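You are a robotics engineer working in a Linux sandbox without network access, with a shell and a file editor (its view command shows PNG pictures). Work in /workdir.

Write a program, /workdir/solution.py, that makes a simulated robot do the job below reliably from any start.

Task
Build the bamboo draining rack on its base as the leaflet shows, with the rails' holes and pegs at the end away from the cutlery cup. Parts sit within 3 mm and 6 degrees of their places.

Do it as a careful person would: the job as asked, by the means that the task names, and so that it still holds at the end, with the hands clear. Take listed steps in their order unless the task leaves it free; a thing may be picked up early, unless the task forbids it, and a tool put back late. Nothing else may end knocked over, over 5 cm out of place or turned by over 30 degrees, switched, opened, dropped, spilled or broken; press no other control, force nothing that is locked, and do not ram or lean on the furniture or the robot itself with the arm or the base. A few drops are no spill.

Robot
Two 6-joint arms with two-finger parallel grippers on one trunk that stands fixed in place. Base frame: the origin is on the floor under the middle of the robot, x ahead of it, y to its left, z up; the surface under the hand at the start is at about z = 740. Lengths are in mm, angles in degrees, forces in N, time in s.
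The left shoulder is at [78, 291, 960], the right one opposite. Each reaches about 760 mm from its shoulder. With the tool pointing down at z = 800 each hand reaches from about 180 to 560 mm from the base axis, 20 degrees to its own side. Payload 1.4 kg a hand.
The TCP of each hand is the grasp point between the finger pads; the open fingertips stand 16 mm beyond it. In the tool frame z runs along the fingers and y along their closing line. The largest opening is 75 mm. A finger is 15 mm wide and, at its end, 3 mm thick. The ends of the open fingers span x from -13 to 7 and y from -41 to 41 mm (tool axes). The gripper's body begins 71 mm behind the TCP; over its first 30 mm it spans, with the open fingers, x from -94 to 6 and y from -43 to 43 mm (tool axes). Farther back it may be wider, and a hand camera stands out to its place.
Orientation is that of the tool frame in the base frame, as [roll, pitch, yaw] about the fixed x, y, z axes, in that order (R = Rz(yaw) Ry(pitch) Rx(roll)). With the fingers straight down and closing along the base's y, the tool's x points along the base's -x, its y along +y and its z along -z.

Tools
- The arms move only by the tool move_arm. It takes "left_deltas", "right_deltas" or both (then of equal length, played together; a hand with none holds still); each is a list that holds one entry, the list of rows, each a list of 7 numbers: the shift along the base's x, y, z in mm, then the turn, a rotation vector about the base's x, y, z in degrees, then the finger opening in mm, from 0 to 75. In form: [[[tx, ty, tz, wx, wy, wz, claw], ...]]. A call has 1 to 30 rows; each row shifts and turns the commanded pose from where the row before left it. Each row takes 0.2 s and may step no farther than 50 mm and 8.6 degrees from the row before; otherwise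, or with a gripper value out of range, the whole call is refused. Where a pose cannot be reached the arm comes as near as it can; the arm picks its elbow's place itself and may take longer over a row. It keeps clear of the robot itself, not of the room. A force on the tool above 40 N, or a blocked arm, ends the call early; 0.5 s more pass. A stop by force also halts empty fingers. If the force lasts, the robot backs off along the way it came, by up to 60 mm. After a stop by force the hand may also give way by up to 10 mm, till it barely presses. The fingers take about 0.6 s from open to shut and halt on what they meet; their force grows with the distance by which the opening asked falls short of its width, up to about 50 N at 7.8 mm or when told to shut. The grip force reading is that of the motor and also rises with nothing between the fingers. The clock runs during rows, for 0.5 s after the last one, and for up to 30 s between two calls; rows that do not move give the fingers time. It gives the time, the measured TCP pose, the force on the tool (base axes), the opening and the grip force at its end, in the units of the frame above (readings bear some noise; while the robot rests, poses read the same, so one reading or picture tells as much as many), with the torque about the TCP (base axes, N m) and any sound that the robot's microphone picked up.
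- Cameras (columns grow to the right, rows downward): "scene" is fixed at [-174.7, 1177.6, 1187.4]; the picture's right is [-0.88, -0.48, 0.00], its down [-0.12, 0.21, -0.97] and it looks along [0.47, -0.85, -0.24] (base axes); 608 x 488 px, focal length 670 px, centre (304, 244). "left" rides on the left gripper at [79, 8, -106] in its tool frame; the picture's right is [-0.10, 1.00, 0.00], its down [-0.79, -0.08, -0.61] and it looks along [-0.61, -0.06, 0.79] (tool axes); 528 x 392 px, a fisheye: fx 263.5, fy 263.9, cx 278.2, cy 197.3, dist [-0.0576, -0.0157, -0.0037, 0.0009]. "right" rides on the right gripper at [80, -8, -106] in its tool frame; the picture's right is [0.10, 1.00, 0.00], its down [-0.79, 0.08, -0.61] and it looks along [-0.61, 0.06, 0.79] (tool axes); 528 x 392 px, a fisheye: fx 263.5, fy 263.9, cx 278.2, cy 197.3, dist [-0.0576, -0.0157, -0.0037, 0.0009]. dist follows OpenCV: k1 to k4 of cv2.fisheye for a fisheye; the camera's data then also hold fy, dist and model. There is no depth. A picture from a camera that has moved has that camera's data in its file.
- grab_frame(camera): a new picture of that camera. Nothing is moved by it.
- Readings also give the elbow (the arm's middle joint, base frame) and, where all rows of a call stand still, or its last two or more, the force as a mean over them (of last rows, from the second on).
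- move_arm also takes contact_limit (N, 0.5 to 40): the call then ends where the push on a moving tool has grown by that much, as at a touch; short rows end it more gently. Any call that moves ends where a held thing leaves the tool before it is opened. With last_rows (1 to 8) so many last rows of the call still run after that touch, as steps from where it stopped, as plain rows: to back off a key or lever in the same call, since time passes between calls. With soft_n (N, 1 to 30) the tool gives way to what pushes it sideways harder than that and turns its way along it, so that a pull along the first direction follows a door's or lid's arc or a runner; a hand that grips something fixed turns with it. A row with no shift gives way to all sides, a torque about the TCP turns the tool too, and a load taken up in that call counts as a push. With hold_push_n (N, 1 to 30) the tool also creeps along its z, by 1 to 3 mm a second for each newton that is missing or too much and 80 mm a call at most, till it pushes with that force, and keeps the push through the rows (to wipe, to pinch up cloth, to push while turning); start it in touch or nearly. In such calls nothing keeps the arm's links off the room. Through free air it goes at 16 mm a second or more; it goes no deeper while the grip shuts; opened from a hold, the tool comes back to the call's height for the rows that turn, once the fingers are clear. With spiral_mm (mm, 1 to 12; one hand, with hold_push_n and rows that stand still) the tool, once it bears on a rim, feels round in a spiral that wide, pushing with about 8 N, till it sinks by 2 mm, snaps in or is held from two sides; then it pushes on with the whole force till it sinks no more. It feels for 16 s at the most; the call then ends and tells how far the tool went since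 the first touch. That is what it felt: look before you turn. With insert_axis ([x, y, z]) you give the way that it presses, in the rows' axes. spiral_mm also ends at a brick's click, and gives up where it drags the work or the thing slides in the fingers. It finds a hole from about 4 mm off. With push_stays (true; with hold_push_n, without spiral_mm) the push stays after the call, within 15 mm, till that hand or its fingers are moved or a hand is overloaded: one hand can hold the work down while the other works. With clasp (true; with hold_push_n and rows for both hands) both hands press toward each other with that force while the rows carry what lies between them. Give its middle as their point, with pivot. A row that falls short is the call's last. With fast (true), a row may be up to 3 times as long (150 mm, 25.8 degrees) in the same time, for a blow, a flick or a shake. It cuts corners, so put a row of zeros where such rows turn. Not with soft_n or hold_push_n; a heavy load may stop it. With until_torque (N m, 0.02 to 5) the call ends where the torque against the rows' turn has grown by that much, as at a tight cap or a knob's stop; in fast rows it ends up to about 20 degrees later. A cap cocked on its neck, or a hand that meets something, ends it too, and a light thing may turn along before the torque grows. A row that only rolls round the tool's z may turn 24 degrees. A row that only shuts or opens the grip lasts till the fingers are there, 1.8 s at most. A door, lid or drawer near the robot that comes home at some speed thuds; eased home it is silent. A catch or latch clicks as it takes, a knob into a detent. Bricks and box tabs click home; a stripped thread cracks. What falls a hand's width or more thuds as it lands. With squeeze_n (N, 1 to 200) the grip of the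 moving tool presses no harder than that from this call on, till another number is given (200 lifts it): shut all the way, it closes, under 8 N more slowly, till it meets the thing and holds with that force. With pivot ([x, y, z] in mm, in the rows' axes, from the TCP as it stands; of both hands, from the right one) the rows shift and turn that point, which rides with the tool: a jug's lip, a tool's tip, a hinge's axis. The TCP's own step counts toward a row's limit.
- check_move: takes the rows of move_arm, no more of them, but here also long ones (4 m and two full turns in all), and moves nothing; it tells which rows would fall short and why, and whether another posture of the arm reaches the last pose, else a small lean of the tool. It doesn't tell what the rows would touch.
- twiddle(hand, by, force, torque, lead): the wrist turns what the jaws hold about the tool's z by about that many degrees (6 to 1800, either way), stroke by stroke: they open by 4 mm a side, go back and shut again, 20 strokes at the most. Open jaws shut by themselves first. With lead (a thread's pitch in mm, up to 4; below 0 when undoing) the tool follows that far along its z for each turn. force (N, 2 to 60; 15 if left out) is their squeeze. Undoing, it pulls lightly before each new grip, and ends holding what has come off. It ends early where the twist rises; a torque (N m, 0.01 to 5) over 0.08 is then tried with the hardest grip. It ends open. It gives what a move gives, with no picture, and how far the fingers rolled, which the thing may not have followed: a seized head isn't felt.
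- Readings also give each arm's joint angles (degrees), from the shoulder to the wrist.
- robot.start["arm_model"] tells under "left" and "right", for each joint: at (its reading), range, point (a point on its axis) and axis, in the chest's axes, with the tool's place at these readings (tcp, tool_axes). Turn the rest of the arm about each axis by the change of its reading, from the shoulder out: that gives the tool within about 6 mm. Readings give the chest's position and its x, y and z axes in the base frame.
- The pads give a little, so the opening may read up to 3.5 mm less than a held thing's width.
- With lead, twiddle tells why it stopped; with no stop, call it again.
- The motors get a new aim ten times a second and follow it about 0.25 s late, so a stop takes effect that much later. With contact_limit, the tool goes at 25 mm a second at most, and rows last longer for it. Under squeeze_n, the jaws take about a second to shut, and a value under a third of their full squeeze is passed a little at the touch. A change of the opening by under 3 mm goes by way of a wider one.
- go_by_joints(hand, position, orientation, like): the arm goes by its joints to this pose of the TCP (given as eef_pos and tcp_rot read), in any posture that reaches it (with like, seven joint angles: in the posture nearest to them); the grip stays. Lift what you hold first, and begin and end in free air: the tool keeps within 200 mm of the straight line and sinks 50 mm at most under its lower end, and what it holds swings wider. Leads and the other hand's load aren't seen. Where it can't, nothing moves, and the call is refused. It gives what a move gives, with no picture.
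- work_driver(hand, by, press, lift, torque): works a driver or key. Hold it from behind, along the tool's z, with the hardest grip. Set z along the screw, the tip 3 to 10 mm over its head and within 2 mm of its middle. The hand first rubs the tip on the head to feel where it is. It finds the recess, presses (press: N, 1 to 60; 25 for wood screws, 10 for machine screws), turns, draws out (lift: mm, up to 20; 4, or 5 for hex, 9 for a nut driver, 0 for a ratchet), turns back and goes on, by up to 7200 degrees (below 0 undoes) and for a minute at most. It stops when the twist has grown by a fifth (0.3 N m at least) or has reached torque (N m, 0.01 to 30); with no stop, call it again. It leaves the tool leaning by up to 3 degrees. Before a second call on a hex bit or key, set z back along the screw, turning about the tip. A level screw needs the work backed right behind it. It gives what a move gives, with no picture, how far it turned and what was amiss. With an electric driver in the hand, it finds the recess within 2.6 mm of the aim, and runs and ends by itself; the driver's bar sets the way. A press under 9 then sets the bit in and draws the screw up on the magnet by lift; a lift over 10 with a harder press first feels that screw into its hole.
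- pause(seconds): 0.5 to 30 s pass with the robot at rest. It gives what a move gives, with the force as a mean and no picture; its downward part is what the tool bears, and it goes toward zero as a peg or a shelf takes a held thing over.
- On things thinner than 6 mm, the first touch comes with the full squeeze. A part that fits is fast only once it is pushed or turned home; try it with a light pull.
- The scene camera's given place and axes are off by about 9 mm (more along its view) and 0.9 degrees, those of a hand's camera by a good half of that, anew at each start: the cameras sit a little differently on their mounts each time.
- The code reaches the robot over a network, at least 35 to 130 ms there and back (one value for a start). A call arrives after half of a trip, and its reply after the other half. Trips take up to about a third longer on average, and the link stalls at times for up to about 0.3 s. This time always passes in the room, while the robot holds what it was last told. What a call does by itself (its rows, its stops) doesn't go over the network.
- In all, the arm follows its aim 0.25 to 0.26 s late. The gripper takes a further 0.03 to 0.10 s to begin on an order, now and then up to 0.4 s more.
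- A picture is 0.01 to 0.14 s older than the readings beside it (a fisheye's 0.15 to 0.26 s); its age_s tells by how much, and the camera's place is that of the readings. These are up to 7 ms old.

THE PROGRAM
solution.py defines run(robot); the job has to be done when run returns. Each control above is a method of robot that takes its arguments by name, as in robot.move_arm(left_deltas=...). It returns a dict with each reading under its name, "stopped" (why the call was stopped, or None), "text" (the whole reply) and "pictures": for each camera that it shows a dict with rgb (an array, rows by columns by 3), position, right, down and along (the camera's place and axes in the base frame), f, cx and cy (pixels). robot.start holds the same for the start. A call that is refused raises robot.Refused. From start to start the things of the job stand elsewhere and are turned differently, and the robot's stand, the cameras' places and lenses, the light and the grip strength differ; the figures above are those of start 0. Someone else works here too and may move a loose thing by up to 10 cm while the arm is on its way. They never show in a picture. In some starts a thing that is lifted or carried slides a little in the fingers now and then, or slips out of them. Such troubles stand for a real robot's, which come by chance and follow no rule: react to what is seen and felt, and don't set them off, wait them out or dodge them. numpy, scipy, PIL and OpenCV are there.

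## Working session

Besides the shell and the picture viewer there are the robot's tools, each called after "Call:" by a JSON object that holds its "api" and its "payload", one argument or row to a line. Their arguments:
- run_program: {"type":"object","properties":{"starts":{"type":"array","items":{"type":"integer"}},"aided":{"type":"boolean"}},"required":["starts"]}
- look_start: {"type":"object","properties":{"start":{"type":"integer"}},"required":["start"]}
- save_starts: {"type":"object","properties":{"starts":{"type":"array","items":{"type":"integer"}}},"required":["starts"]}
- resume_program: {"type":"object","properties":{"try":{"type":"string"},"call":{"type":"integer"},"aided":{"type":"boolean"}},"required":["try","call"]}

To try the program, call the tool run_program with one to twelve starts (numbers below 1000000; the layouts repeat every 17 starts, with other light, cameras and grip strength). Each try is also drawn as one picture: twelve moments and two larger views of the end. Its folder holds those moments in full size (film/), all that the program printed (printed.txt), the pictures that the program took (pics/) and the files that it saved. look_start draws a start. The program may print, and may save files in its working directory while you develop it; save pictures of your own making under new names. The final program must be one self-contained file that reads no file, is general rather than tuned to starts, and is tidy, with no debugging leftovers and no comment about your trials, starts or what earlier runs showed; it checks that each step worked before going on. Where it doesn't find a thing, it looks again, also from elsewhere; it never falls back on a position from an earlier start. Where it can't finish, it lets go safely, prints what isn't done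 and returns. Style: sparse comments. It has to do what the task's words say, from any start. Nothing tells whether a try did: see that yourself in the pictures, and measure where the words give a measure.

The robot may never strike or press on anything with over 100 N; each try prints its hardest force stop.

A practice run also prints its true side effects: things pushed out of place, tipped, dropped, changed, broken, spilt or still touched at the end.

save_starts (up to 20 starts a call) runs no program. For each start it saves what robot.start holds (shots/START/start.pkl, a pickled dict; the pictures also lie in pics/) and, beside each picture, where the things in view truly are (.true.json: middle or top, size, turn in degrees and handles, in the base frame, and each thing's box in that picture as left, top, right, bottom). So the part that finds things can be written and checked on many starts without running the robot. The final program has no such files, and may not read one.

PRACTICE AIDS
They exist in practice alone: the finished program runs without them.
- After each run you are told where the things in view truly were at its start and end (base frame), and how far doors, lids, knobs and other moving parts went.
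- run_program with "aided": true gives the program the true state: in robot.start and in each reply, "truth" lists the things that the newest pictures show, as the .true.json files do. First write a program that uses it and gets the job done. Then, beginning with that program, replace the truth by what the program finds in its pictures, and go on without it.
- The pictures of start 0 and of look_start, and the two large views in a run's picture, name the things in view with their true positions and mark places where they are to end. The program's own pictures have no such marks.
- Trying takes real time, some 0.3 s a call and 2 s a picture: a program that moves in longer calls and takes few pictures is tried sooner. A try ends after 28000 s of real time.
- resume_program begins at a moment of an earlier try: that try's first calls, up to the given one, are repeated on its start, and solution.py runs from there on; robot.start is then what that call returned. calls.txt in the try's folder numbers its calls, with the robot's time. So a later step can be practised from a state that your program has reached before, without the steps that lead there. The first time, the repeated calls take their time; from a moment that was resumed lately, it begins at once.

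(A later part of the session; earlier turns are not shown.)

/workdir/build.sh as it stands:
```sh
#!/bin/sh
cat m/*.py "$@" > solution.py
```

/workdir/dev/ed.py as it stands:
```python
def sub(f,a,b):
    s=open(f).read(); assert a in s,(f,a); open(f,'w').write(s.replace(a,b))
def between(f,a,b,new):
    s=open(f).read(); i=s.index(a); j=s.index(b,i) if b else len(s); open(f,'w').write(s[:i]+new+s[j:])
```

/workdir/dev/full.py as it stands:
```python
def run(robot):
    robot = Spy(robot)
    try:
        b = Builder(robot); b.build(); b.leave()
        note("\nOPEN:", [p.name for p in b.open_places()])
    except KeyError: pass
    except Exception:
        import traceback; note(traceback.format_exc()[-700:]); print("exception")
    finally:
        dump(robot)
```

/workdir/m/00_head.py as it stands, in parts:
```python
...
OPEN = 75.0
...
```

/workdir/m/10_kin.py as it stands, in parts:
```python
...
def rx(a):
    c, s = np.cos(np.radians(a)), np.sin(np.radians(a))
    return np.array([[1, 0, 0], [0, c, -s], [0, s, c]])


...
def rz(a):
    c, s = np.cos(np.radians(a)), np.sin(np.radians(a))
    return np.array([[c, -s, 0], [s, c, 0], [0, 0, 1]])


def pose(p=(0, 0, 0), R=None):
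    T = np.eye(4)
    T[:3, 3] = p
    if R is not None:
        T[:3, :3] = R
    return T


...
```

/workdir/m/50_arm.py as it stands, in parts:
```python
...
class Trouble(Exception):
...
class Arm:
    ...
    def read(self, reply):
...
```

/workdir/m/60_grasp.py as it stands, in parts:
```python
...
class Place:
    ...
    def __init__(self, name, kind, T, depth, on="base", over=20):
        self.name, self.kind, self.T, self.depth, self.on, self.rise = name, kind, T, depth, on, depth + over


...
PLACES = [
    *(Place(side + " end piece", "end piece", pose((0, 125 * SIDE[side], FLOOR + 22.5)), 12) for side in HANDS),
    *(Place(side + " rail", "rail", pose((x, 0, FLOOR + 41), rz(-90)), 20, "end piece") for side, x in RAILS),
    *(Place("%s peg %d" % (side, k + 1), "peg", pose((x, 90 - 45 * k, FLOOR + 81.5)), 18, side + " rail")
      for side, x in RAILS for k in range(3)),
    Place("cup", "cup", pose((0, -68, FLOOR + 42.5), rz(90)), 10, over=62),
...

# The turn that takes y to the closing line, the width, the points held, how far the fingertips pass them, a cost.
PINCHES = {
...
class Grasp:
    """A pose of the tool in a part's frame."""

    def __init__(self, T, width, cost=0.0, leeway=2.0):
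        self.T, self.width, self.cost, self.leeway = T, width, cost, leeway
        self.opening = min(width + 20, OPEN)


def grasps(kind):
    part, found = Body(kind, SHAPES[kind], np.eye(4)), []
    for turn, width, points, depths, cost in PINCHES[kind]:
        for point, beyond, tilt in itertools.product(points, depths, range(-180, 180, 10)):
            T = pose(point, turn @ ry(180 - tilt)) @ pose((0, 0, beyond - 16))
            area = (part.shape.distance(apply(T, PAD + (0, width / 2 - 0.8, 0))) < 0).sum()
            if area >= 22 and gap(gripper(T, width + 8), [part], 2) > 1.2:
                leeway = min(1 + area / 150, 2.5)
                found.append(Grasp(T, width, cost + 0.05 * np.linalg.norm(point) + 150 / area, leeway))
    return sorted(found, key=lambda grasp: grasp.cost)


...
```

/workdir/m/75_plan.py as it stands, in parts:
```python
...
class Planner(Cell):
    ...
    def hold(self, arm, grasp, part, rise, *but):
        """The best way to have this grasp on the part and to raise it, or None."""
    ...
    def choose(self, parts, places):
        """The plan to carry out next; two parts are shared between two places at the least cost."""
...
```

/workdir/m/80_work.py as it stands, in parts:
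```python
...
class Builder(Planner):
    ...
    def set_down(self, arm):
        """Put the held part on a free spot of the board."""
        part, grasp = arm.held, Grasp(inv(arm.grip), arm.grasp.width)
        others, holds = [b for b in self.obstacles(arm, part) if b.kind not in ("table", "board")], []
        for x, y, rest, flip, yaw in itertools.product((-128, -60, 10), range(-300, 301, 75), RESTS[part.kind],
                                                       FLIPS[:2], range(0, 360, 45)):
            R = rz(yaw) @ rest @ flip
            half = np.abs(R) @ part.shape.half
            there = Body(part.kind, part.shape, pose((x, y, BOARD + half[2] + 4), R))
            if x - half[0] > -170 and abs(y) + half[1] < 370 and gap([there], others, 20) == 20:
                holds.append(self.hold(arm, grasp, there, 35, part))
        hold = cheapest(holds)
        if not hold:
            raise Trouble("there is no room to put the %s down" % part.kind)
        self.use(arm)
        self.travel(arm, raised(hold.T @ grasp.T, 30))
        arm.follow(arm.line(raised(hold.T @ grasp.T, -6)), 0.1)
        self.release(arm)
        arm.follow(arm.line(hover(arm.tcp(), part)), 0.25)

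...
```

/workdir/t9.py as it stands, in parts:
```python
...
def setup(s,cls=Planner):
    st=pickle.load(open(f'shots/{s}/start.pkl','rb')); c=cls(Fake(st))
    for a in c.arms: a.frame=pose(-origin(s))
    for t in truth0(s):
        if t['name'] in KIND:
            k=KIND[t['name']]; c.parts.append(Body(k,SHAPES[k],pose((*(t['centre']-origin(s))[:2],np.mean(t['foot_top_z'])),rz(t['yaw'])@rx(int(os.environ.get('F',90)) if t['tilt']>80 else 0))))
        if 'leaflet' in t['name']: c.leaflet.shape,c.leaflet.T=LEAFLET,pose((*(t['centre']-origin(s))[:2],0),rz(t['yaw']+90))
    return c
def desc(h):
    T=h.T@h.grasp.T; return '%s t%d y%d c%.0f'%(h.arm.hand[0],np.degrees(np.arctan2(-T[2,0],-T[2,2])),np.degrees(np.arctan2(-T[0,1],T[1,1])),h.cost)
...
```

```bash
cd /workdir && cat > e.py <<'E'
exec(open('dev/ed.py').read())
f='m/60_grasp.py'
between(f,'# The turn that takes y','PAD = ','''# The turn that takes y to the closing line, the width, the opening before, the points held,
# how far the fingertips pass them, and a cost.
PINCHES = {
    "end piece": [(rx(0), 12, 32, [(x, 0, z) for x in (0, -20, 20) for z in (10, 3, -5)], (8,), 0),
                  (rx(90), 45, 65, [(x, 0, 0) for x in (0, -20, 20, -61, 61)], (3.5,), 3),
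                  (rz(90), 62.4, OPEN, [(0, 0, z) for z in (17, 20, 24, 28)], (0, 3.5), 4),
                  (rz(90), 17.2, 37.2, [(x, 0, z) for x in (-61.4, 61.4) for z in (17, 24, 28)], (0, 3.5), 6)],
    "rail": [*((rz(a), 20, 40, [(x, 0, 0) for x in (0, -22, 22, -45, 45, -68, 68)], (8,), 0) for a in (0, 180)),
             *((rz(a), 20, 27, [(x, 0, 0) for x in (0, -45, 45)], (-4,), 12) for a in (0, 180)),
             *((rx(a), 32, 52, [(x, 0, 0) for x in (-22, 22, 45, -68, 68)], (7,), 3) for a in (90, -90))],
    "peg": [(rx(0), 12, 32, [(0, 0, 27), (0, 0, -27)], (9,), 0),
            (rx(0), 12, 32, [(0, 0, z) for z in (0, 27, -27)], (0, 4), 4)],
    "cup": [(rx(0), 52, 72, [(x, 0, z) for x in (0, -18, 18) for z in (29, 0, -25)], (8,), 0),
            (rz(90), 2.3, 22.3, [(-33.9, 0, 32), (33.9, 0, 32)], (8,), 4),
            (rz(90), 69.6, OPEN, [(0, 0, z) for z in (0, -20, 20)], (-6,), 22)],
    "divider": [(rx(0), 3, 23, [(0, 0, z) for z in (42, 0, -30)], (7,), 0),
                (rz(90), 45, 65, [(0, 0, z) for z in (0, -25, 25)], (1,), 4)],
}
''')
sub(f,'''    def __init__(self, T, width, cost=0.0, leeway=2.0):
        self.T, self.width, self.cost, self.leeway = T, width, cost, leeway
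        self.opening = min(width + 20, OPEN)
''','''    def __init__(self, T, width, opening, cost=0.0, leeway=2.0):
        self.T, self.width, self.opening, self.cost, self.leeway = T, width, opening, cost, leeway
''')
sub(f,'for turn, width, points,','for turn, width, opening, points,')
sub(f,'leeway = min(1 + area / 150, 2.5)','leeway = min(1 + area / 150, 2.5 if opening > width + 10 else 1.7)')
sub(f,'Grasp(T, width, cost +','Grasp(T, width, opening, cost +')
sub('m/80_work.py','arm.grasp.width)','arm.grasp.width, arm.grasp.opening)')
E
python e.py; grep -n "Grasp(" m/*.py | cut -c1-150; cat > t36.py <<'E'
__name__='x'
exec(open('t9.py').read())
Planner.seat=lambda s,p:p.T
c=setup(16)
for pl in PLACES[:2]:
    p=next(p for p in c.parts if p.kind==pl.kind and not p.place); p.T,p.place=pl.T,pl
P=sorted([p for p in c.parts if p.kind=='rail'],key=lambda p:p.T[1,3])
for g in (8,10,11,14,18,20):
    P[1].T=pose((-73,230+g,768)); r=c.choose(P,PLACES[2:4]); print(g,round(r[0]),r[2] and [(h.grasp.opening,desc(h)) for h in r[2]])
E
python t36.py; python t9.py 3 7 | cut -c1-250
```

```text
m/60_grasp.py:60:                found.append(Grasp(T, width, opening, cost + 0.05 * np.linalg.norm(point) + 150 / area, leeway))
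m/80_work.py:119:        part, grasp = arm.held, Grasp(inv(arm.grip), arm.grasp.width, arm.grasp.opening)
m/80_work.py:143:                put = self.put(arm, Grasp(inv(arm.grip), arm.grasp.width, arm.grasp.opening), place, part)
8 1000 None
10 1000 None
11 26 [(27, 'l t9 y0 c20'), (27, 'l t9 y-90 c7')]
14 18 [(27, 'l t9 y0 c11'), (27, 'l t9 y-90 c7')]
18 14 [(27, 'l t9 y0 c8'), (27, 'l t9 y-90 c7')]
20 11 [(40, 'l t0 y0 c11'), (40, 'l t0 y-90 c1')]
== 3  e12 rr1 w1.0; e45 rrll4 w0.9; r20 ll0 w0.6; r20 ll2 w0.9; p12 ll4 w1.0; p12 ll5 w1.0; p12 rr3 w1.0; p12 rr3 w0.9; p12 rr3 w0.8; p12 rr2 w1.0; c52 rr5 w0.9; d3 rr3 w0.9; t 23
== 7  e12 ll2 w1.0; e45 rrll9 w0.9; r20 ll0 w0.1; r20 ll0 w0.6; p12 ll3 w1.0; p12 ll4 w1.0; p12 ll4 w1.0; p12 rr3 w0.8; p12 rr2 w0.9; p12 rr2 w1.0; c2 rr7 w0.9; d3 rr3 w0.9; t 23
```

```bash
cd /workdir && cat > dev/force.py <<'E'
import re as _re
_N = int(_re.search(r"start(\d+)", _os.getcwd()).group(1))
if _N in (150, 152):
    PINCHES["rail"] = PINCHES["rail"][2:]
if _N in (158, 162):
    MAXT = 7
    _left = ["end piece", "rail", "cup"] if _N == 158 else ["peg", "divider"]
    _insert = Builder.insert
    def _ins(self, hold, place):
        if place.kind in _left:
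            _left.remove(place.kind); hold.arm.held.refusals = 2
            raise Trouble("forced " + place.kind)
        return _insert(self, hold, place)
    Builder.insert = _ins
E
./build.sh dev/hooks.py dev/force.py dev/full.py
```

```text
(no output)
```

Call:
{"api": "run_program", "payload": {
  "starts": [150,152,158,162,4321,7777,12345,23456,55555,98765],
  "aided": true
}}

```text
start 150: the program ran to its end; ended at 543 s after 266 calls; force stops 0; side effects: none; picture: runs/022_start150/film.png
truly, at the start (base frame, mm): bamboo end piece middle [263.0, -69.0, 774.0], turned 180.0 degrees; drilled bamboo rail middle [354.0, 325.0, 768.0], turned 0.0 degrees; brown peg middle [419.0, -90.0, 794.0], turned 90.0 degrees; brown peg middle [474.0, -90.0, 794.0], turned 90.0 degrees; brown peg middle [419.0, -140.0, 794.0], turned 90.0 degrees; bamboo end piece middle [289.0, -140.0, 774.0], turned -180.0 degrees; drilled bamboo rail middle [354.0, 400.0, 768.0], turned 0.0 degrees; brown peg middle [474.0, -140.0, 794.0], turned 90.0 degrees; brown peg middle [419.0, -190.0, 794.0], turned 90.0 degrees; brown peg middle [474.0, -190.0, 794.0], turned 90.0 degrees; cutlery cup middle [226.0, -219.0, 794.0], turned 121.0 degrees; cup divider middle [339.0, -210.0, 804.0], turned -90.0 degrees; rack base middle [374.0, 115.0, 760.0], turned -90.0 degrees; white parts board middle [354.0, 115.0, 755.0], turned -90.0 degrees; rack leaflet middle [661.0, 102.0, 873.0], turned -97.0 degrees
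truly, at the end (base frame, mm): bamboo end piece middle [375.0, -10.0, 778.0], turned -180.0 degrees; drilled bamboo rail middle [417.0, 115.0, 797.0], turned -90.0 degrees; brown peg middle [417.0, 205.0, 837.0], turned 120.0 degrees; brown peg middle [417.0, 160.0, 837.0], turned 120.0 degrees; brown peg middle [417.0, 115.0, 837.0], turned 135.0 degrees; bamboo end piece middle [375.0, 240.0, 778.0], turned 0.0 degrees; drilled bamboo rail middle [333.0, 114.0, 797.0], turned -90.0 degrees; brown peg middle [333.0, 204.0, 837.0], turned 120.0 degrees; brown peg middle [333.0, 159.0, 837.0], turned 135.0 degrees; brown peg middle [334.0, 114.0, 837.0], turned 150.0 degrees; cutlery cup middle [374.0, 46.0, 798.0], turned -90.0 degrees; cup divider middle [375.0, 46.0, 812.0], turned 0.0 degrees; rack base middle [374.0, 115.0, 760.0], turned -90.0 degrees; white parts board middle [354.0, 115.0, 755.0], turned -90.0 degrees; red napkin middle [562.0, 630.0, 755.0], its own corners [[611.0, 669.0, 741.0], [665.0, 616.0, 741.0], [514.0, 531.0, 746.0], [480.0, 732.0, 741.0]], 35% lying open
cpu 72 s, sim 543 s, calls 266

start 152: the program ran to its end; ended at 613 s after 321 calls; force stops 0; side effects: none; picture: runs/022_start152/film.png
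truly, at the start (base frame, mm): bamboo end piece middle [389.0, -185.0, 774.0], turned 180.0 degrees; drilled bamboo rail middle [454.0, 225.0, 768.0], turned 0.0 degrees; brown peg middle [519.0, -190.0, 794.0], turned 90.0 degrees; brown peg middle [574.0, -190.0, 794.0], turned 90.0 degrees; brown peg middle [519.0, -240.0, 794.0], turned 90.0 degrees; bamboo end piece middle [290.0, -174.0, 762.0], turned -87.0 degrees; drilled bamboo rail middle [421.0, 294.0, 768.0], turned 14.0 degrees; brown peg middle [574.0, -240.0, 794.0], turned 90.0 degrees; brown peg middle [519.0, -290.0, 794.0], turned 90.0 degrees; brown peg middle [574.0, -290.0, 794.0], turned 90.0 degrees; cutlery cup middle [364.0, -310.0, 794.0], turned -90.0 degrees; cup divider middle [439.0, -310.0, 804.0], turned -90.0 degrees; rack base middle [474.0, 15.0, 760.0], turned -90.0 degrees; white parts board middle [454.0, 15.0, 755.0], turned -90.0 degrees
truly, at the end (base frame, mm): bamboo end piece middle [475.0, -109.0, 778.0], turned -180.0 degrees; drilled bamboo rail middle [434.0, 15.0, 797.0], turned -90.0 degrees; brown peg middle [517.0, 106.0, 837.0], turned 121.0 degrees; brown peg middle [517.0, 61.0, 837.0], turned 105.0 degrees; brown peg middle [434.0, 60.0, 837.0], turned 135.0 degrees; bamboo end piece middle [475.0, 141.0, 778.0], turned 0.0 degrees; drilled bamboo rail middle [517.0, 15.0, 797.0], turned -90.0 degrees; brown peg middle [434.0, 105.0, 837.0], turned 135.0 degrees; brown peg middle [517.0, 15.0, 837.0], turned 120.0 degrees; brown peg middle [434.0, 15.0, 837.0], turned 105.0 degrees; cutlery cup middle [475.0, -53.0, 798.0], turned -90.0 degrees; cup divider middle [476.0, -53.0, 812.0], turned 0.0 degrees
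cpu 73 s, sim 612 s, calls 321

start 158: the program ran to its end; ended at 816 s after 385 calls; force stops 0; side effects: none; picture: runs/022_start158/film.png
truly, at the start (base frame, mm): bamboo end piece middle [446.0, -221.0, 774.0], turned 5.0 degrees; drilled bamboo rail middle [354.0, 325.0, 768.0], turned 0.0 degrees; brown peg middle [419.0, -90.0, 794.0], turned 90.0 degrees; brown peg middle [474.0, -90.0, 794.0], turned 90.0 degrees; brown peg middle [419.0, -140.0, 794.0], turned 90.0 degrees; bamboo end piece middle [289.0, -140.0, 774.0], turned 180.0 degrees; drilled bamboo rail middle [385.0, 406.0, 768.0], turned 171.0 degrees; brown peg middle [474.0, -140.0, 794.0], turned 90.0 degrees; brown peg middle [419.0, -190.0, 794.0], turned 90.0 degrees; brown peg middle [474.0, -190.0, 794.0], turned 90.0 degrees; cutlery cup middle [264.0, -210.0, 794.0], turned -90.0 degrees; cup divider middle [339.0, -210.0, 804.0], turned -90.0 degrees; rack base middle [374.0, 115.0, 760.0], turned -90.0 degrees; white parts board middle [354.0, 115.0, 755.0], turned -90.0 degrees; rack leaflet middle [663.0, 112.0, 873.0], turned -80.0 degrees
truly, at the end (base frame, mm): bamboo end piece middle [375.0, -10.0, 778.0], turned -180.0 degrees; drilled bamboo rail middle [333.0, 114.0, 797.0], turned -90.0 degrees; brown peg middle [417.0, 204.0, 837.0], turned 120.0 degrees; brown peg middle [417.0, 159.0, 837.0], turned 135.0 degrees; brown peg middle [417.0, 114.0, 837.0], turned 135.0 degrees; bamboo end piece middle [375.0, 240.0, 778.0], turned 180.0 degrees; drilled bamboo rail middle [417.0, 114.0, 797.0], turned -90.0 degrees; brown peg middle [333.0, 204.0, 837.0], turned 121.0 degrees; brown peg middle [333.0, 159.0, 837.0], turned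 135.0 degrees; brown peg middle [333.0, 115.0, 837.0], turned 150.0 degrees; cutlery cup middle [375.0, 46.0, 798.0], turned 90.0 degrees; cup divider middle [376.0, 46.0, 812.0], turned 0.0 degrees; rack base middle [374.0, 115.0, 760.0], turned -90.0 degrees; white parts board middle [354.0, 115.0, 755.0], turned -90.0 degrees; red napkin middle [562.0, 630.0, 755.0], its own corners [[611.0, 668.0, 741.0], [665.0, 616.0, 741.0], [514.0, 531.0, 746.0], [480.0, 732.0, 741.0]], 35% lying open
forced end piece
STOP 81 stopped in row 7 (right hand): the held thing left the tool; the commanded pose is now the measured one
the end piece slipped out of the right hand
forced rail
forced cup
weak view 350 0.0
weak view 359 0.0
cpu 106 s, sim 816 s, calls 385

start 162: the program ran to its end; ended at 899 s after 445 calls; force stops 0; side effects: none; picture: runs/022_start162/film.png
truly, at the start (base frame, mm): bamboo end piece middle [320.0, 18.0, 774.0], turned -120.0 degrees; drilled bamboo rail middle [454.0, 275.0, 768.0], turned 0.0 degrees; brown peg middle [519.0, -140.0, 794.0], turned 90.0 degrees; brown peg middle [574.0, -140.0, 794.0], turned 90.0 degrees; brown peg middle [519.0, -190.0, 794.0], turned 90.0 degrees; bamboo end piece middle [636.0, -289.0, 746.0], turned 98.0 degrees; drilled bamboo rail middle [437.0, 329.0, 768.0], turned 172.0 degrees; brown peg middle [574.0, -190.0, 794.0], turned 90.0 degrees; brown peg middle [519.0, -240.0, 794.0], turned 90.0 degrees; brown peg middle [574.0, -240.0, 794.0], turned 90.0 degrees; cutlery cup middle [364.0, -260.0, 794.0], turned -90.0 degrees; cup divider middle [439.0, -260.0, 804.0], turned -90.0 degrees; rack base middle [474.0, 65.0, 760.0], turned -90.0 degrees; white parts board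 middle [454.0, 65.0, 755.0], turned -90.0 degrees; rack leaflet middle [731.0, 148.0, 873.0], turned -90.0 degrees
truly, at the end (base frame, mm): bamboo end piece middle [475.0, -59.0, 778.0], turned -180.0 degrees; drilled bamboo rail middle [433.0, 66.0, 797.0], turned -90.0 degrees; brown peg middle [517.0, 156.0, 837.0], turned 90.0 degrees; brown peg middle [517.0, 111.0, 837.0], turned 121.0 degrees; brown peg middle [433.0, 156.0, 837.0], turned 150.0 degrees; bamboo end piece middle [475.0, 191.0, 778.0], turned 0.0 degrees; drilled bamboo rail middle [517.0, 66.0, 797.0], turned -90.0 degrees; brown peg middle [517.0, 66.0, 837.0], turned 135.0 degrees; brown peg middle [433.0, 111.0, 837.0], turned 120.0 degrees; brown peg middle [432.0, 65.0, 837.0], turned 150.0 degrees; cutlery cup middle [474.0, -2.0, 798.0], turned -90.0 degrees; cup divider middle [475.0, -2.0, 812.0], turned -180.0 degrees; rack base middle [474.0, 65.0, 760.0], turned -90.0 degrees; white parts board middle [454.0, 65.0, 755.0], turned -90.0 degrees
forced peg
forced divider
no divider was found
no divider was found
no divider was found
cpu 128 s, sim 899 s, calls 445

start 4321: the program ran to its end; ended at 596 s after 296 calls; force stops 0; side effects: none; picture: runs/022_start4321/film.png
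truly, at the start (base frame, mm): bamboo end piece middle [297.0, -116.0, 774.0], turned -74.0 degrees; drilled bamboo rail middle [404.0, 275.0, 768.0], turned 0.0 degrees; brown peg middle [469.0, -140.0, 794.0], turned 90.0 degrees; brown peg middle [524.0, -140.0, 794.0], turned 90.0 degrees; brown peg middle [469.0, -190.0, 794.0], turned 90.0 degrees; bamboo end piece middle [497.0, -346.0, 746.0], turned -163.0 degrees; drilled bamboo rail middle [366.0, 348.0, 768.0], turned 171.0 degrees; brown peg middle [524.0, -190.0, 794.0], turned 90.0 degrees; brown peg middle [469.0, -240.0, 794.0], turned 90.0 degrees; brown peg middle [524.0, -240.0, 794.0], turned 90.0 degrees; cutlery cup middle [314.0, -260.0, 794.0], turned -90.0 degrees; cup divider middle [389.0, -260.0, 804.0], turned -90.0 degrees; rack base middle [424.0, 65.0, 760.0], turned -90.0 degrees; white parts board middle [404.0, 65.0, 755.0], turned -90.0 degrees; rack leaflet middle [701.0, -6.0, 873.0], turned -84.0 degrees
truly, at the end (base frame, mm): bamboo end piece middle [425.0, -60.0, 778.0], turned 180.0 degrees; drilled bamboo rail middle [383.0, 64.0, 797.0], turned -90.0 degrees; brown peg middle [468.0, 154.0, 837.0], turned 120.0 degrees; brown peg middle [467.0, 65.0, 837.0], turned 135.0 degrees; brown peg middle [467.0, 109.0, 837.0], turned 105.0 degrees; bamboo end piece middle [425.0, 190.0, 778.0], turned 180.0 degrees; drilled bamboo rail middle [467.0, 64.0, 797.0], turned -90.0 degrees; brown peg middle [383.0, 109.0, 837.0], turned 150.0 degrees; brown peg middle [383.0, 155.0, 837.0], turned 135.0 degrees; brown peg middle [383.0, 64.0, 837.0], turned 150.0 degrees; cutlery cup middle [424.0, -3.0, 798.0], turned -90.0 degrees; cup divider middle [424.0, -3.0, 812.0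], turned 179.0 degrees; rack base middle [425.0, 65.0, 760.0], turned -90.0 degrees; red napkin middle [612.0, 580.0, 755.0], its own corners [[661.0, 618.0, 741.0], [715.0, 566.0, 741.0], [564.0, 481.0, 746.0], [530.0, 682.0, 741.0]], 35% lying open; white parts board middle [404.0, 65.0, 755.0], turned -90.0 degrees
cpu 81 s, sim 596 s, calls 296

start 7777: the program ran to its end; ended at 586 s after 298 calls; force stops 0; side effects: none; picture: runs/022_start7777/film.png
truly, at the start (base frame, mm): bamboo end piece middle [639.0, -299.0, 770.0], turned 154.0 degrees; drilled bamboo rail middle [454.0, 275.0, 768.0], turned 0.0 degrees; brown peg middle [519.0, -140.0, 794.0], turned 90.0 degrees; brown peg middle [574.0, -140.0, 794.0], turned 90.0 degrees; brown peg middle [519.0, -190.0, 794.0], turned 90.0 degrees; bamboo end piece middle [331.0, -103.0, 774.0], turned 86.0 degrees; drilled bamboo rail middle [454.0, 350.0, 768.0], turned 0.0 degrees; brown peg middle [574.0, -190.0, 794.0], turned 90.0 degrees; brown peg middle [519.0, -240.0, 794.0], turned 90.0 degrees; brown peg middle [574.0, -240.0, 794.0], turned 90.0 degrees; cutlery cup middle [326.0, -268.0, 794.0], turned 129.0 degrees; cup divider middle [439.0, -260.0, 804.0], turned -90.0 degrees; white parts board middle [454.0, 65.0, 755.0], turned -90.0 degrees; rack base middle [474.0, 65.0, 760.0], turned -90.0 degrees
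truly, at the end (base frame, mm): bamboo end piece middle [475.0, 191.0, 778.0], turned 180.0 degrees; drilled bamboo rail middle [517.0, 66.0, 797.0], turned -90.0 degrees; brown peg middle [517.0, 156.0, 837.0], turned 90.0 degrees; brown peg middle [518.0, 111.0, 837.0], turned 120.0 degrees; brown peg middle [433.0, 155.0, 837.0], turned 135.0 degrees; bamboo end piece middle [475.0, -59.0, 778.0], turned 0.0 degrees; drilled bamboo rail middle [433.0, 65.0, 797.0], turned -90.0 degrees; brown peg middle [517.0, 66.0, 837.0], turned 135.0 degrees; brown peg middle [433.0, 111.0, 837.0], turned 135.0 degrees; brown peg middle [433.0, 66.0, 837.0], turned 150.0 degrees; cutlery cup middle [475.0, -2.0, 798.0], turned 90.0 degrees; cup divider middle [476.0, -2.0, 812.0], turned -180.0 degrees; rack base middle [474.0, 65.0, 760.0], turned -90.0 degrees
cpu 71 s, sim 586 s, calls 298

start 12345: the program ran to its end; ended at 585 s after 282 calls; force stops 0; side effects: none; picture: runs/022_start12345/film.png
truly, at the start (base frame, mm): bamboo end piece middle [297.0, -116.0, 774.0], turned -74.0 degrees; drilled bamboo rail middle [404.0, 275.0, 768.0], turned 0.0 degrees; brown peg middle [469.0, -140.0, 794.0], turned 90.0 degrees; brown peg middle [524.0, -140.0, 794.0], turned 90.0 degrees; brown peg middle [469.0, -190.0, 794.0], turned 90.0 degrees; bamboo end piece middle [497.0, -346.0, 746.0], turned -163.0 degrees; drilled bamboo rail middle [366.0, 348.0, 768.0], turned 171.0 degrees; brown peg middle [524.0, -190.0, 794.0], turned 90.0 degrees; brown peg middle [469.0, -240.0, 794.0], turned 90.0 degrees; brown peg middle [524.0, -240.0, 794.0], turned 90.0 degrees; cutlery cup middle [314.0, -260.0, 794.0], turned -90.0 degrees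; cup divider middle [389.0, -260.0, 804.0], turned -90.0 degrees; rack base middle [424.0, 65.0, 760.0], turned -90.0 degrees; white parts board middle [404.0, 65.0, 755.0], turned -90.0 degrees; rack leaflet middle [701.0, -6.0, 873.0], turned -84.0 degrees
truly, at the end (base frame, mm): bamboo end piece middle [425.0, -60.0, 778.0], turned 180.0 degrees; drilled bamboo rail middle [383.0, 65.0, 797.0], turned -90.0 degrees; brown peg middle [467.0, 155.0, 837.0], turned 122.0 degrees; brown peg middle [467.0, 65.0, 837.0], turned 135.0 degrees; brown peg middle [468.0, 110.0, 837.0], turned 105.0 degrees; bamboo end piece middle [425.0, 190.0, 778.0], turned 180.0 degrees; drilled bamboo rail middle [467.0, 65.0, 797.0], turned -90.0 degrees; brown peg middle [383.0, 110.0, 837.0], turned 135.0 degrees; brown peg middle [383.0, 155.0, 837.0], turned 135.0 degrees; brown peg middle [383.0, 65.0, 837.0], turned 150.0 degrees; cutlery cup middle [424.0, -3.0, 798.0], turned -90.0 degrees; cup divider middle [424.0, -4.0, 812.0], turned 180.0 degrees; rack base middle [424.0, 65.0, 760.0], turned -90.0 degrees; white parts board middle [404.0, 65.0, 755.0], turned -90.0 degrees
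cpu 78 s, sim 585 s, calls 282

start 23456: the program ran to its end; ended at 543 s after 275 calls; force stops 0; side effects: none; picture: runs/022_start23456/film.png
truly, at the start (base frame, mm): bamboo end piece middle [278.0, -131.0, 774.0], turned 71.0 degrees; drilled bamboo rail middle [413.0, 233.0, 768.0], turned 163.0 degrees; brown peg middle [469.0, -190.0, 794.0], turned 90.0 degrees; brown peg middle [524.0, -190.0, 794.0], turned 90.0 degrees; brown peg middle [469.0, -240.0, 794.0], turned 90.0 degrees; bamboo end piece middle [621.0, -297.0, 762.0], turned -71.0 degrees; drilled bamboo rail middle [412.0, 359.0, 768.0], turned -6.0 degrees; brown peg middle [524.0, -240.0, 794.0], turned 90.0 degrees; brown peg middle [469.0, -290.0, 794.0], turned 90.0 degrees; brown peg middle [524.0, -290.0, 794.0], turned 90.0 degrees; cutlery cup middle [314.0, -310.0, 794.0], turned -90.0 degrees; cup divider middle [389.0, -310.0, 804.0], turned -90.0 degrees; rack base middle [424.0, 15.0, 760.0], turned -90.0 degrees; white parts board middle [404.0, 15.0, 755.0], turned -90.0 degrees; rack leaflet middle [683.0, 48.0, 873.0], turned -91.0 degrees
truly, at the end (base frame, mm): bamboo end piece middle [424.0, -109.0, 778.0], turned 0.0 degrees; drilled bamboo rail middle [467.0, 16.0, 797.0], turned -90.0 degrees; brown peg middle [467.0, 16.0, 837.0], turned 135.0 degrees; brown peg middle [467.0, 106.0, 837.0], turned 121.0 degrees; brown peg middle [383.0, 106.0, 837.0], turned 120.0 degrees; bamboo end piece middle [425.0, 141.0, 778.0], turned 0.0 degrees; drilled bamboo rail middle [382.0, 15.0, 797.0], turned -90.0 degrees; brown peg middle [383.0, 61.0, 837.0], turned 150.0 degrees; brown peg middle [467.0, 60.0, 837.0], turned 135.0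 degrees; brown peg middle [382.0, 15.0, 837.0], turned 105.0 degrees; cutlery cup middle [424.0, -52.0, 798.0], turned 90.0 degrees; cup divider middle [423.0, -53.0, 812.0], turned 0.0 degrees; red napkin middle [612.0, 530.0, 755.0], its own corners [[661.0, 569.0, 741.0], [715.0, 516.0, 741.0], [564.0, 431.0, 746.0], [530.0, 632.0, 741.0]], 35% lying open
cpu 77 s, sim 542 s, calls 275

start 55555: the program ran to its end; ended at 657 s after 334 calls; force stops 0; side effects: none; picture: runs/022_start55555/film.png
truly, at the start (base frame, mm): bamboo end piece middle [389.0, -185.0, 774.0], turned 180.0 degrees; drilled bamboo rail middle [454.0, 225.0, 768.0], turned 0.0 degrees; brown peg middle [519.0, -190.0, 794.0], turned 90.0 degrees; brown peg middle [574.0, -190.0, 794.0], turned 90.0 degrees; brown peg middle [519.0, -240.0, 794.0], turned 90.0 degrees; bamboo end piece middle [290.0, -174.0, 762.0], turned -87.0 degrees; drilled bamboo rail middle [421.0, 294.0, 768.0], turned 14.0 degrees; brown peg middle [574.0, -240.0, 794.0], turned 90.0 degrees; brown peg middle [519.0, -290.0, 794.0], turned 90.0 degrees; brown peg middle [574.0, -290.0, 794.0], turned 90.0 degrees; cutlery cup middle [364.0, -310.0, 794.0], turned -90.0 degrees; cup divider middle [439.0, -310.0, 804.0], turned -90.0 degrees; white parts board middle [454.0, 15.0, 755.0], turned -90.0 degrees; rack base middle [474.0, 15.0, 760.0], turned -90.0 degrees
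truly, at the end (base frame, mm): bamboo end piece middle [475.0, -110.0, 778.0], turned -180.0 degrees; drilled bamboo rail middle [433.0, 15.0, 797.0], turned -90.0 degrees; brown peg middle [517.0, 105.0, 837.0], turned 120.0 degrees; brown peg middle [517.0, 60.0, 837.0], turned 105.0 degrees; brown peg middle [433.0, 105.0, 837.0], turned 120.0 degrees; bamboo end piece middle [475.0, 140.0, 778.0], turned 0.0 degrees; drilled bamboo rail middle [517.0, 15.0, 797.0], turned -90.0 degrees; brown peg middle [433.0, 60.0, 837.0], turned 135.0 degrees; brown peg middle [517.0, 15.0, 837.0], turned 120.0 degrees; brown peg middle [433.0, 14.0, 837.0], turned 105.0 degrees; cutlery cup middle [475.0, -53.0, 798.0], turned -90.0 degrees; cup divider middle [476.0, -53.0, 812.0], turned 0.0 degrees
STOP 89 stopped in row 13 (left hand): the held thing left the tool; the commanded pose is now the measured one
the rail slipped out of the left hand
the rail slipped out of the left hand
STOP 107 stopped in row 1 (left hand): the held thing left the tool; the commanded pose is now the measured one
the left arm was stopped: stopped in row 1 (left hand): the held thing left the tool; the commanded pose is now the measured one
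cpu 95 s, sim 657 s, calls 334

start 98765: the program ran to its end; ended at 575 s after 295 calls; force stops 0; side effects: none; picture: runs/022_start98765/film.png
truly, at the start (base frame, mm): bamboo end piece middle [309.0, -331.0, 774.0], turned -97.0 degrees; drilled bamboo rail middle [454.0, 225.0, 768.0], turned 0.0 degrees; brown peg middle [519.0, -190.0, 794.0], turned 90.0 degrees; brown peg middle [574.0, -190.0, 794.0], turned 90.0 degrees; brown peg middle [519.0, -240.0, 794.0], turned 90.0 degrees; bamboo end piece middle [389.0, -240.0, 774.0], turned 180.0 degrees; drilled bamboo rail middle [493.0, 324.0, 768.0], turned 20.0 degrees; brown peg middle [574.0, -240.0, 794.0], turned 90.0 degrees; brown peg middle [519.0, -290.0, 794.0], turned 90.0 degrees; brown peg middle [574.0, -290.0, 794.0], turned 90.0 degrees; cutlery cup middle [364.0, -310.0, 794.0], turned -90.0 degrees; cup divider middle [439.0, -310.0, 804.0], turned -90.0 degrees; rack base middle [474.0, 15.0, 760.0], turned -90.0 degrees; white parts board middle [454.0, 15.0, 755.0], turned -90.0 degrees
truly, at the end (base frame, mm): bamboo end piece middle [475.0, 141.0, 778.0], turned 0.0 degrees; drilled bamboo rail middle [517.0, 16.0, 797.0], turned -90.0 degrees; brown peg middle [517.0, 61.0, 837.0], turned 104.0 degrees; brown peg middle [517.0, 106.0, 837.0], turned 120.0 degrees; brown peg middle [433.0, 61.0, 837.0], turned 120.0 degrees; bamboo end piece middle [475.0, -109.0, 778.0], turned 180.0 degrees; drilled bamboo rail middle [433.0, 16.0, 797.0], turned -90.0 degrees; brown peg middle [433.0, 106.0, 837.0], turned 135.0 degrees; brown peg middle [517.0, 16.0, 837.0], turned 135.0 degrees; brown peg middle [433.0, 16.0, 837.0], turned 105.0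 degrees; cutlery cup middle [475.0, -53.0, 798.0], turned -90.0 degrees; cup divider middle [476.0, -53.0, 812.0], turned 0.0 degrees
cpu 86 s, sim 575 s, calls 295
```

```bash
cd /workdir && cat build.sh && ./build.sh && python3 -c "import ast;ast.parse(open('solution.py').read())" && wc solution.py && awk 'length>120' solution.py | head; ls m dev
```

```text
#!/bin/sh
cat m/*.py "$@" > solution.py
 1701 10777 82997 solution.py
dev:
cases.py
ed.py
force.py
full.py
hooks.py
inject.py
lib.py
probe1.py
survey1.py

m:
00_head.py
10_kin.py
20_shape.py
30_kit.py
40_view.py
45_find.py
50_arm.py
60_grasp.py
70_cell.py
75_plan.py
80_work.py
90_run.py
```

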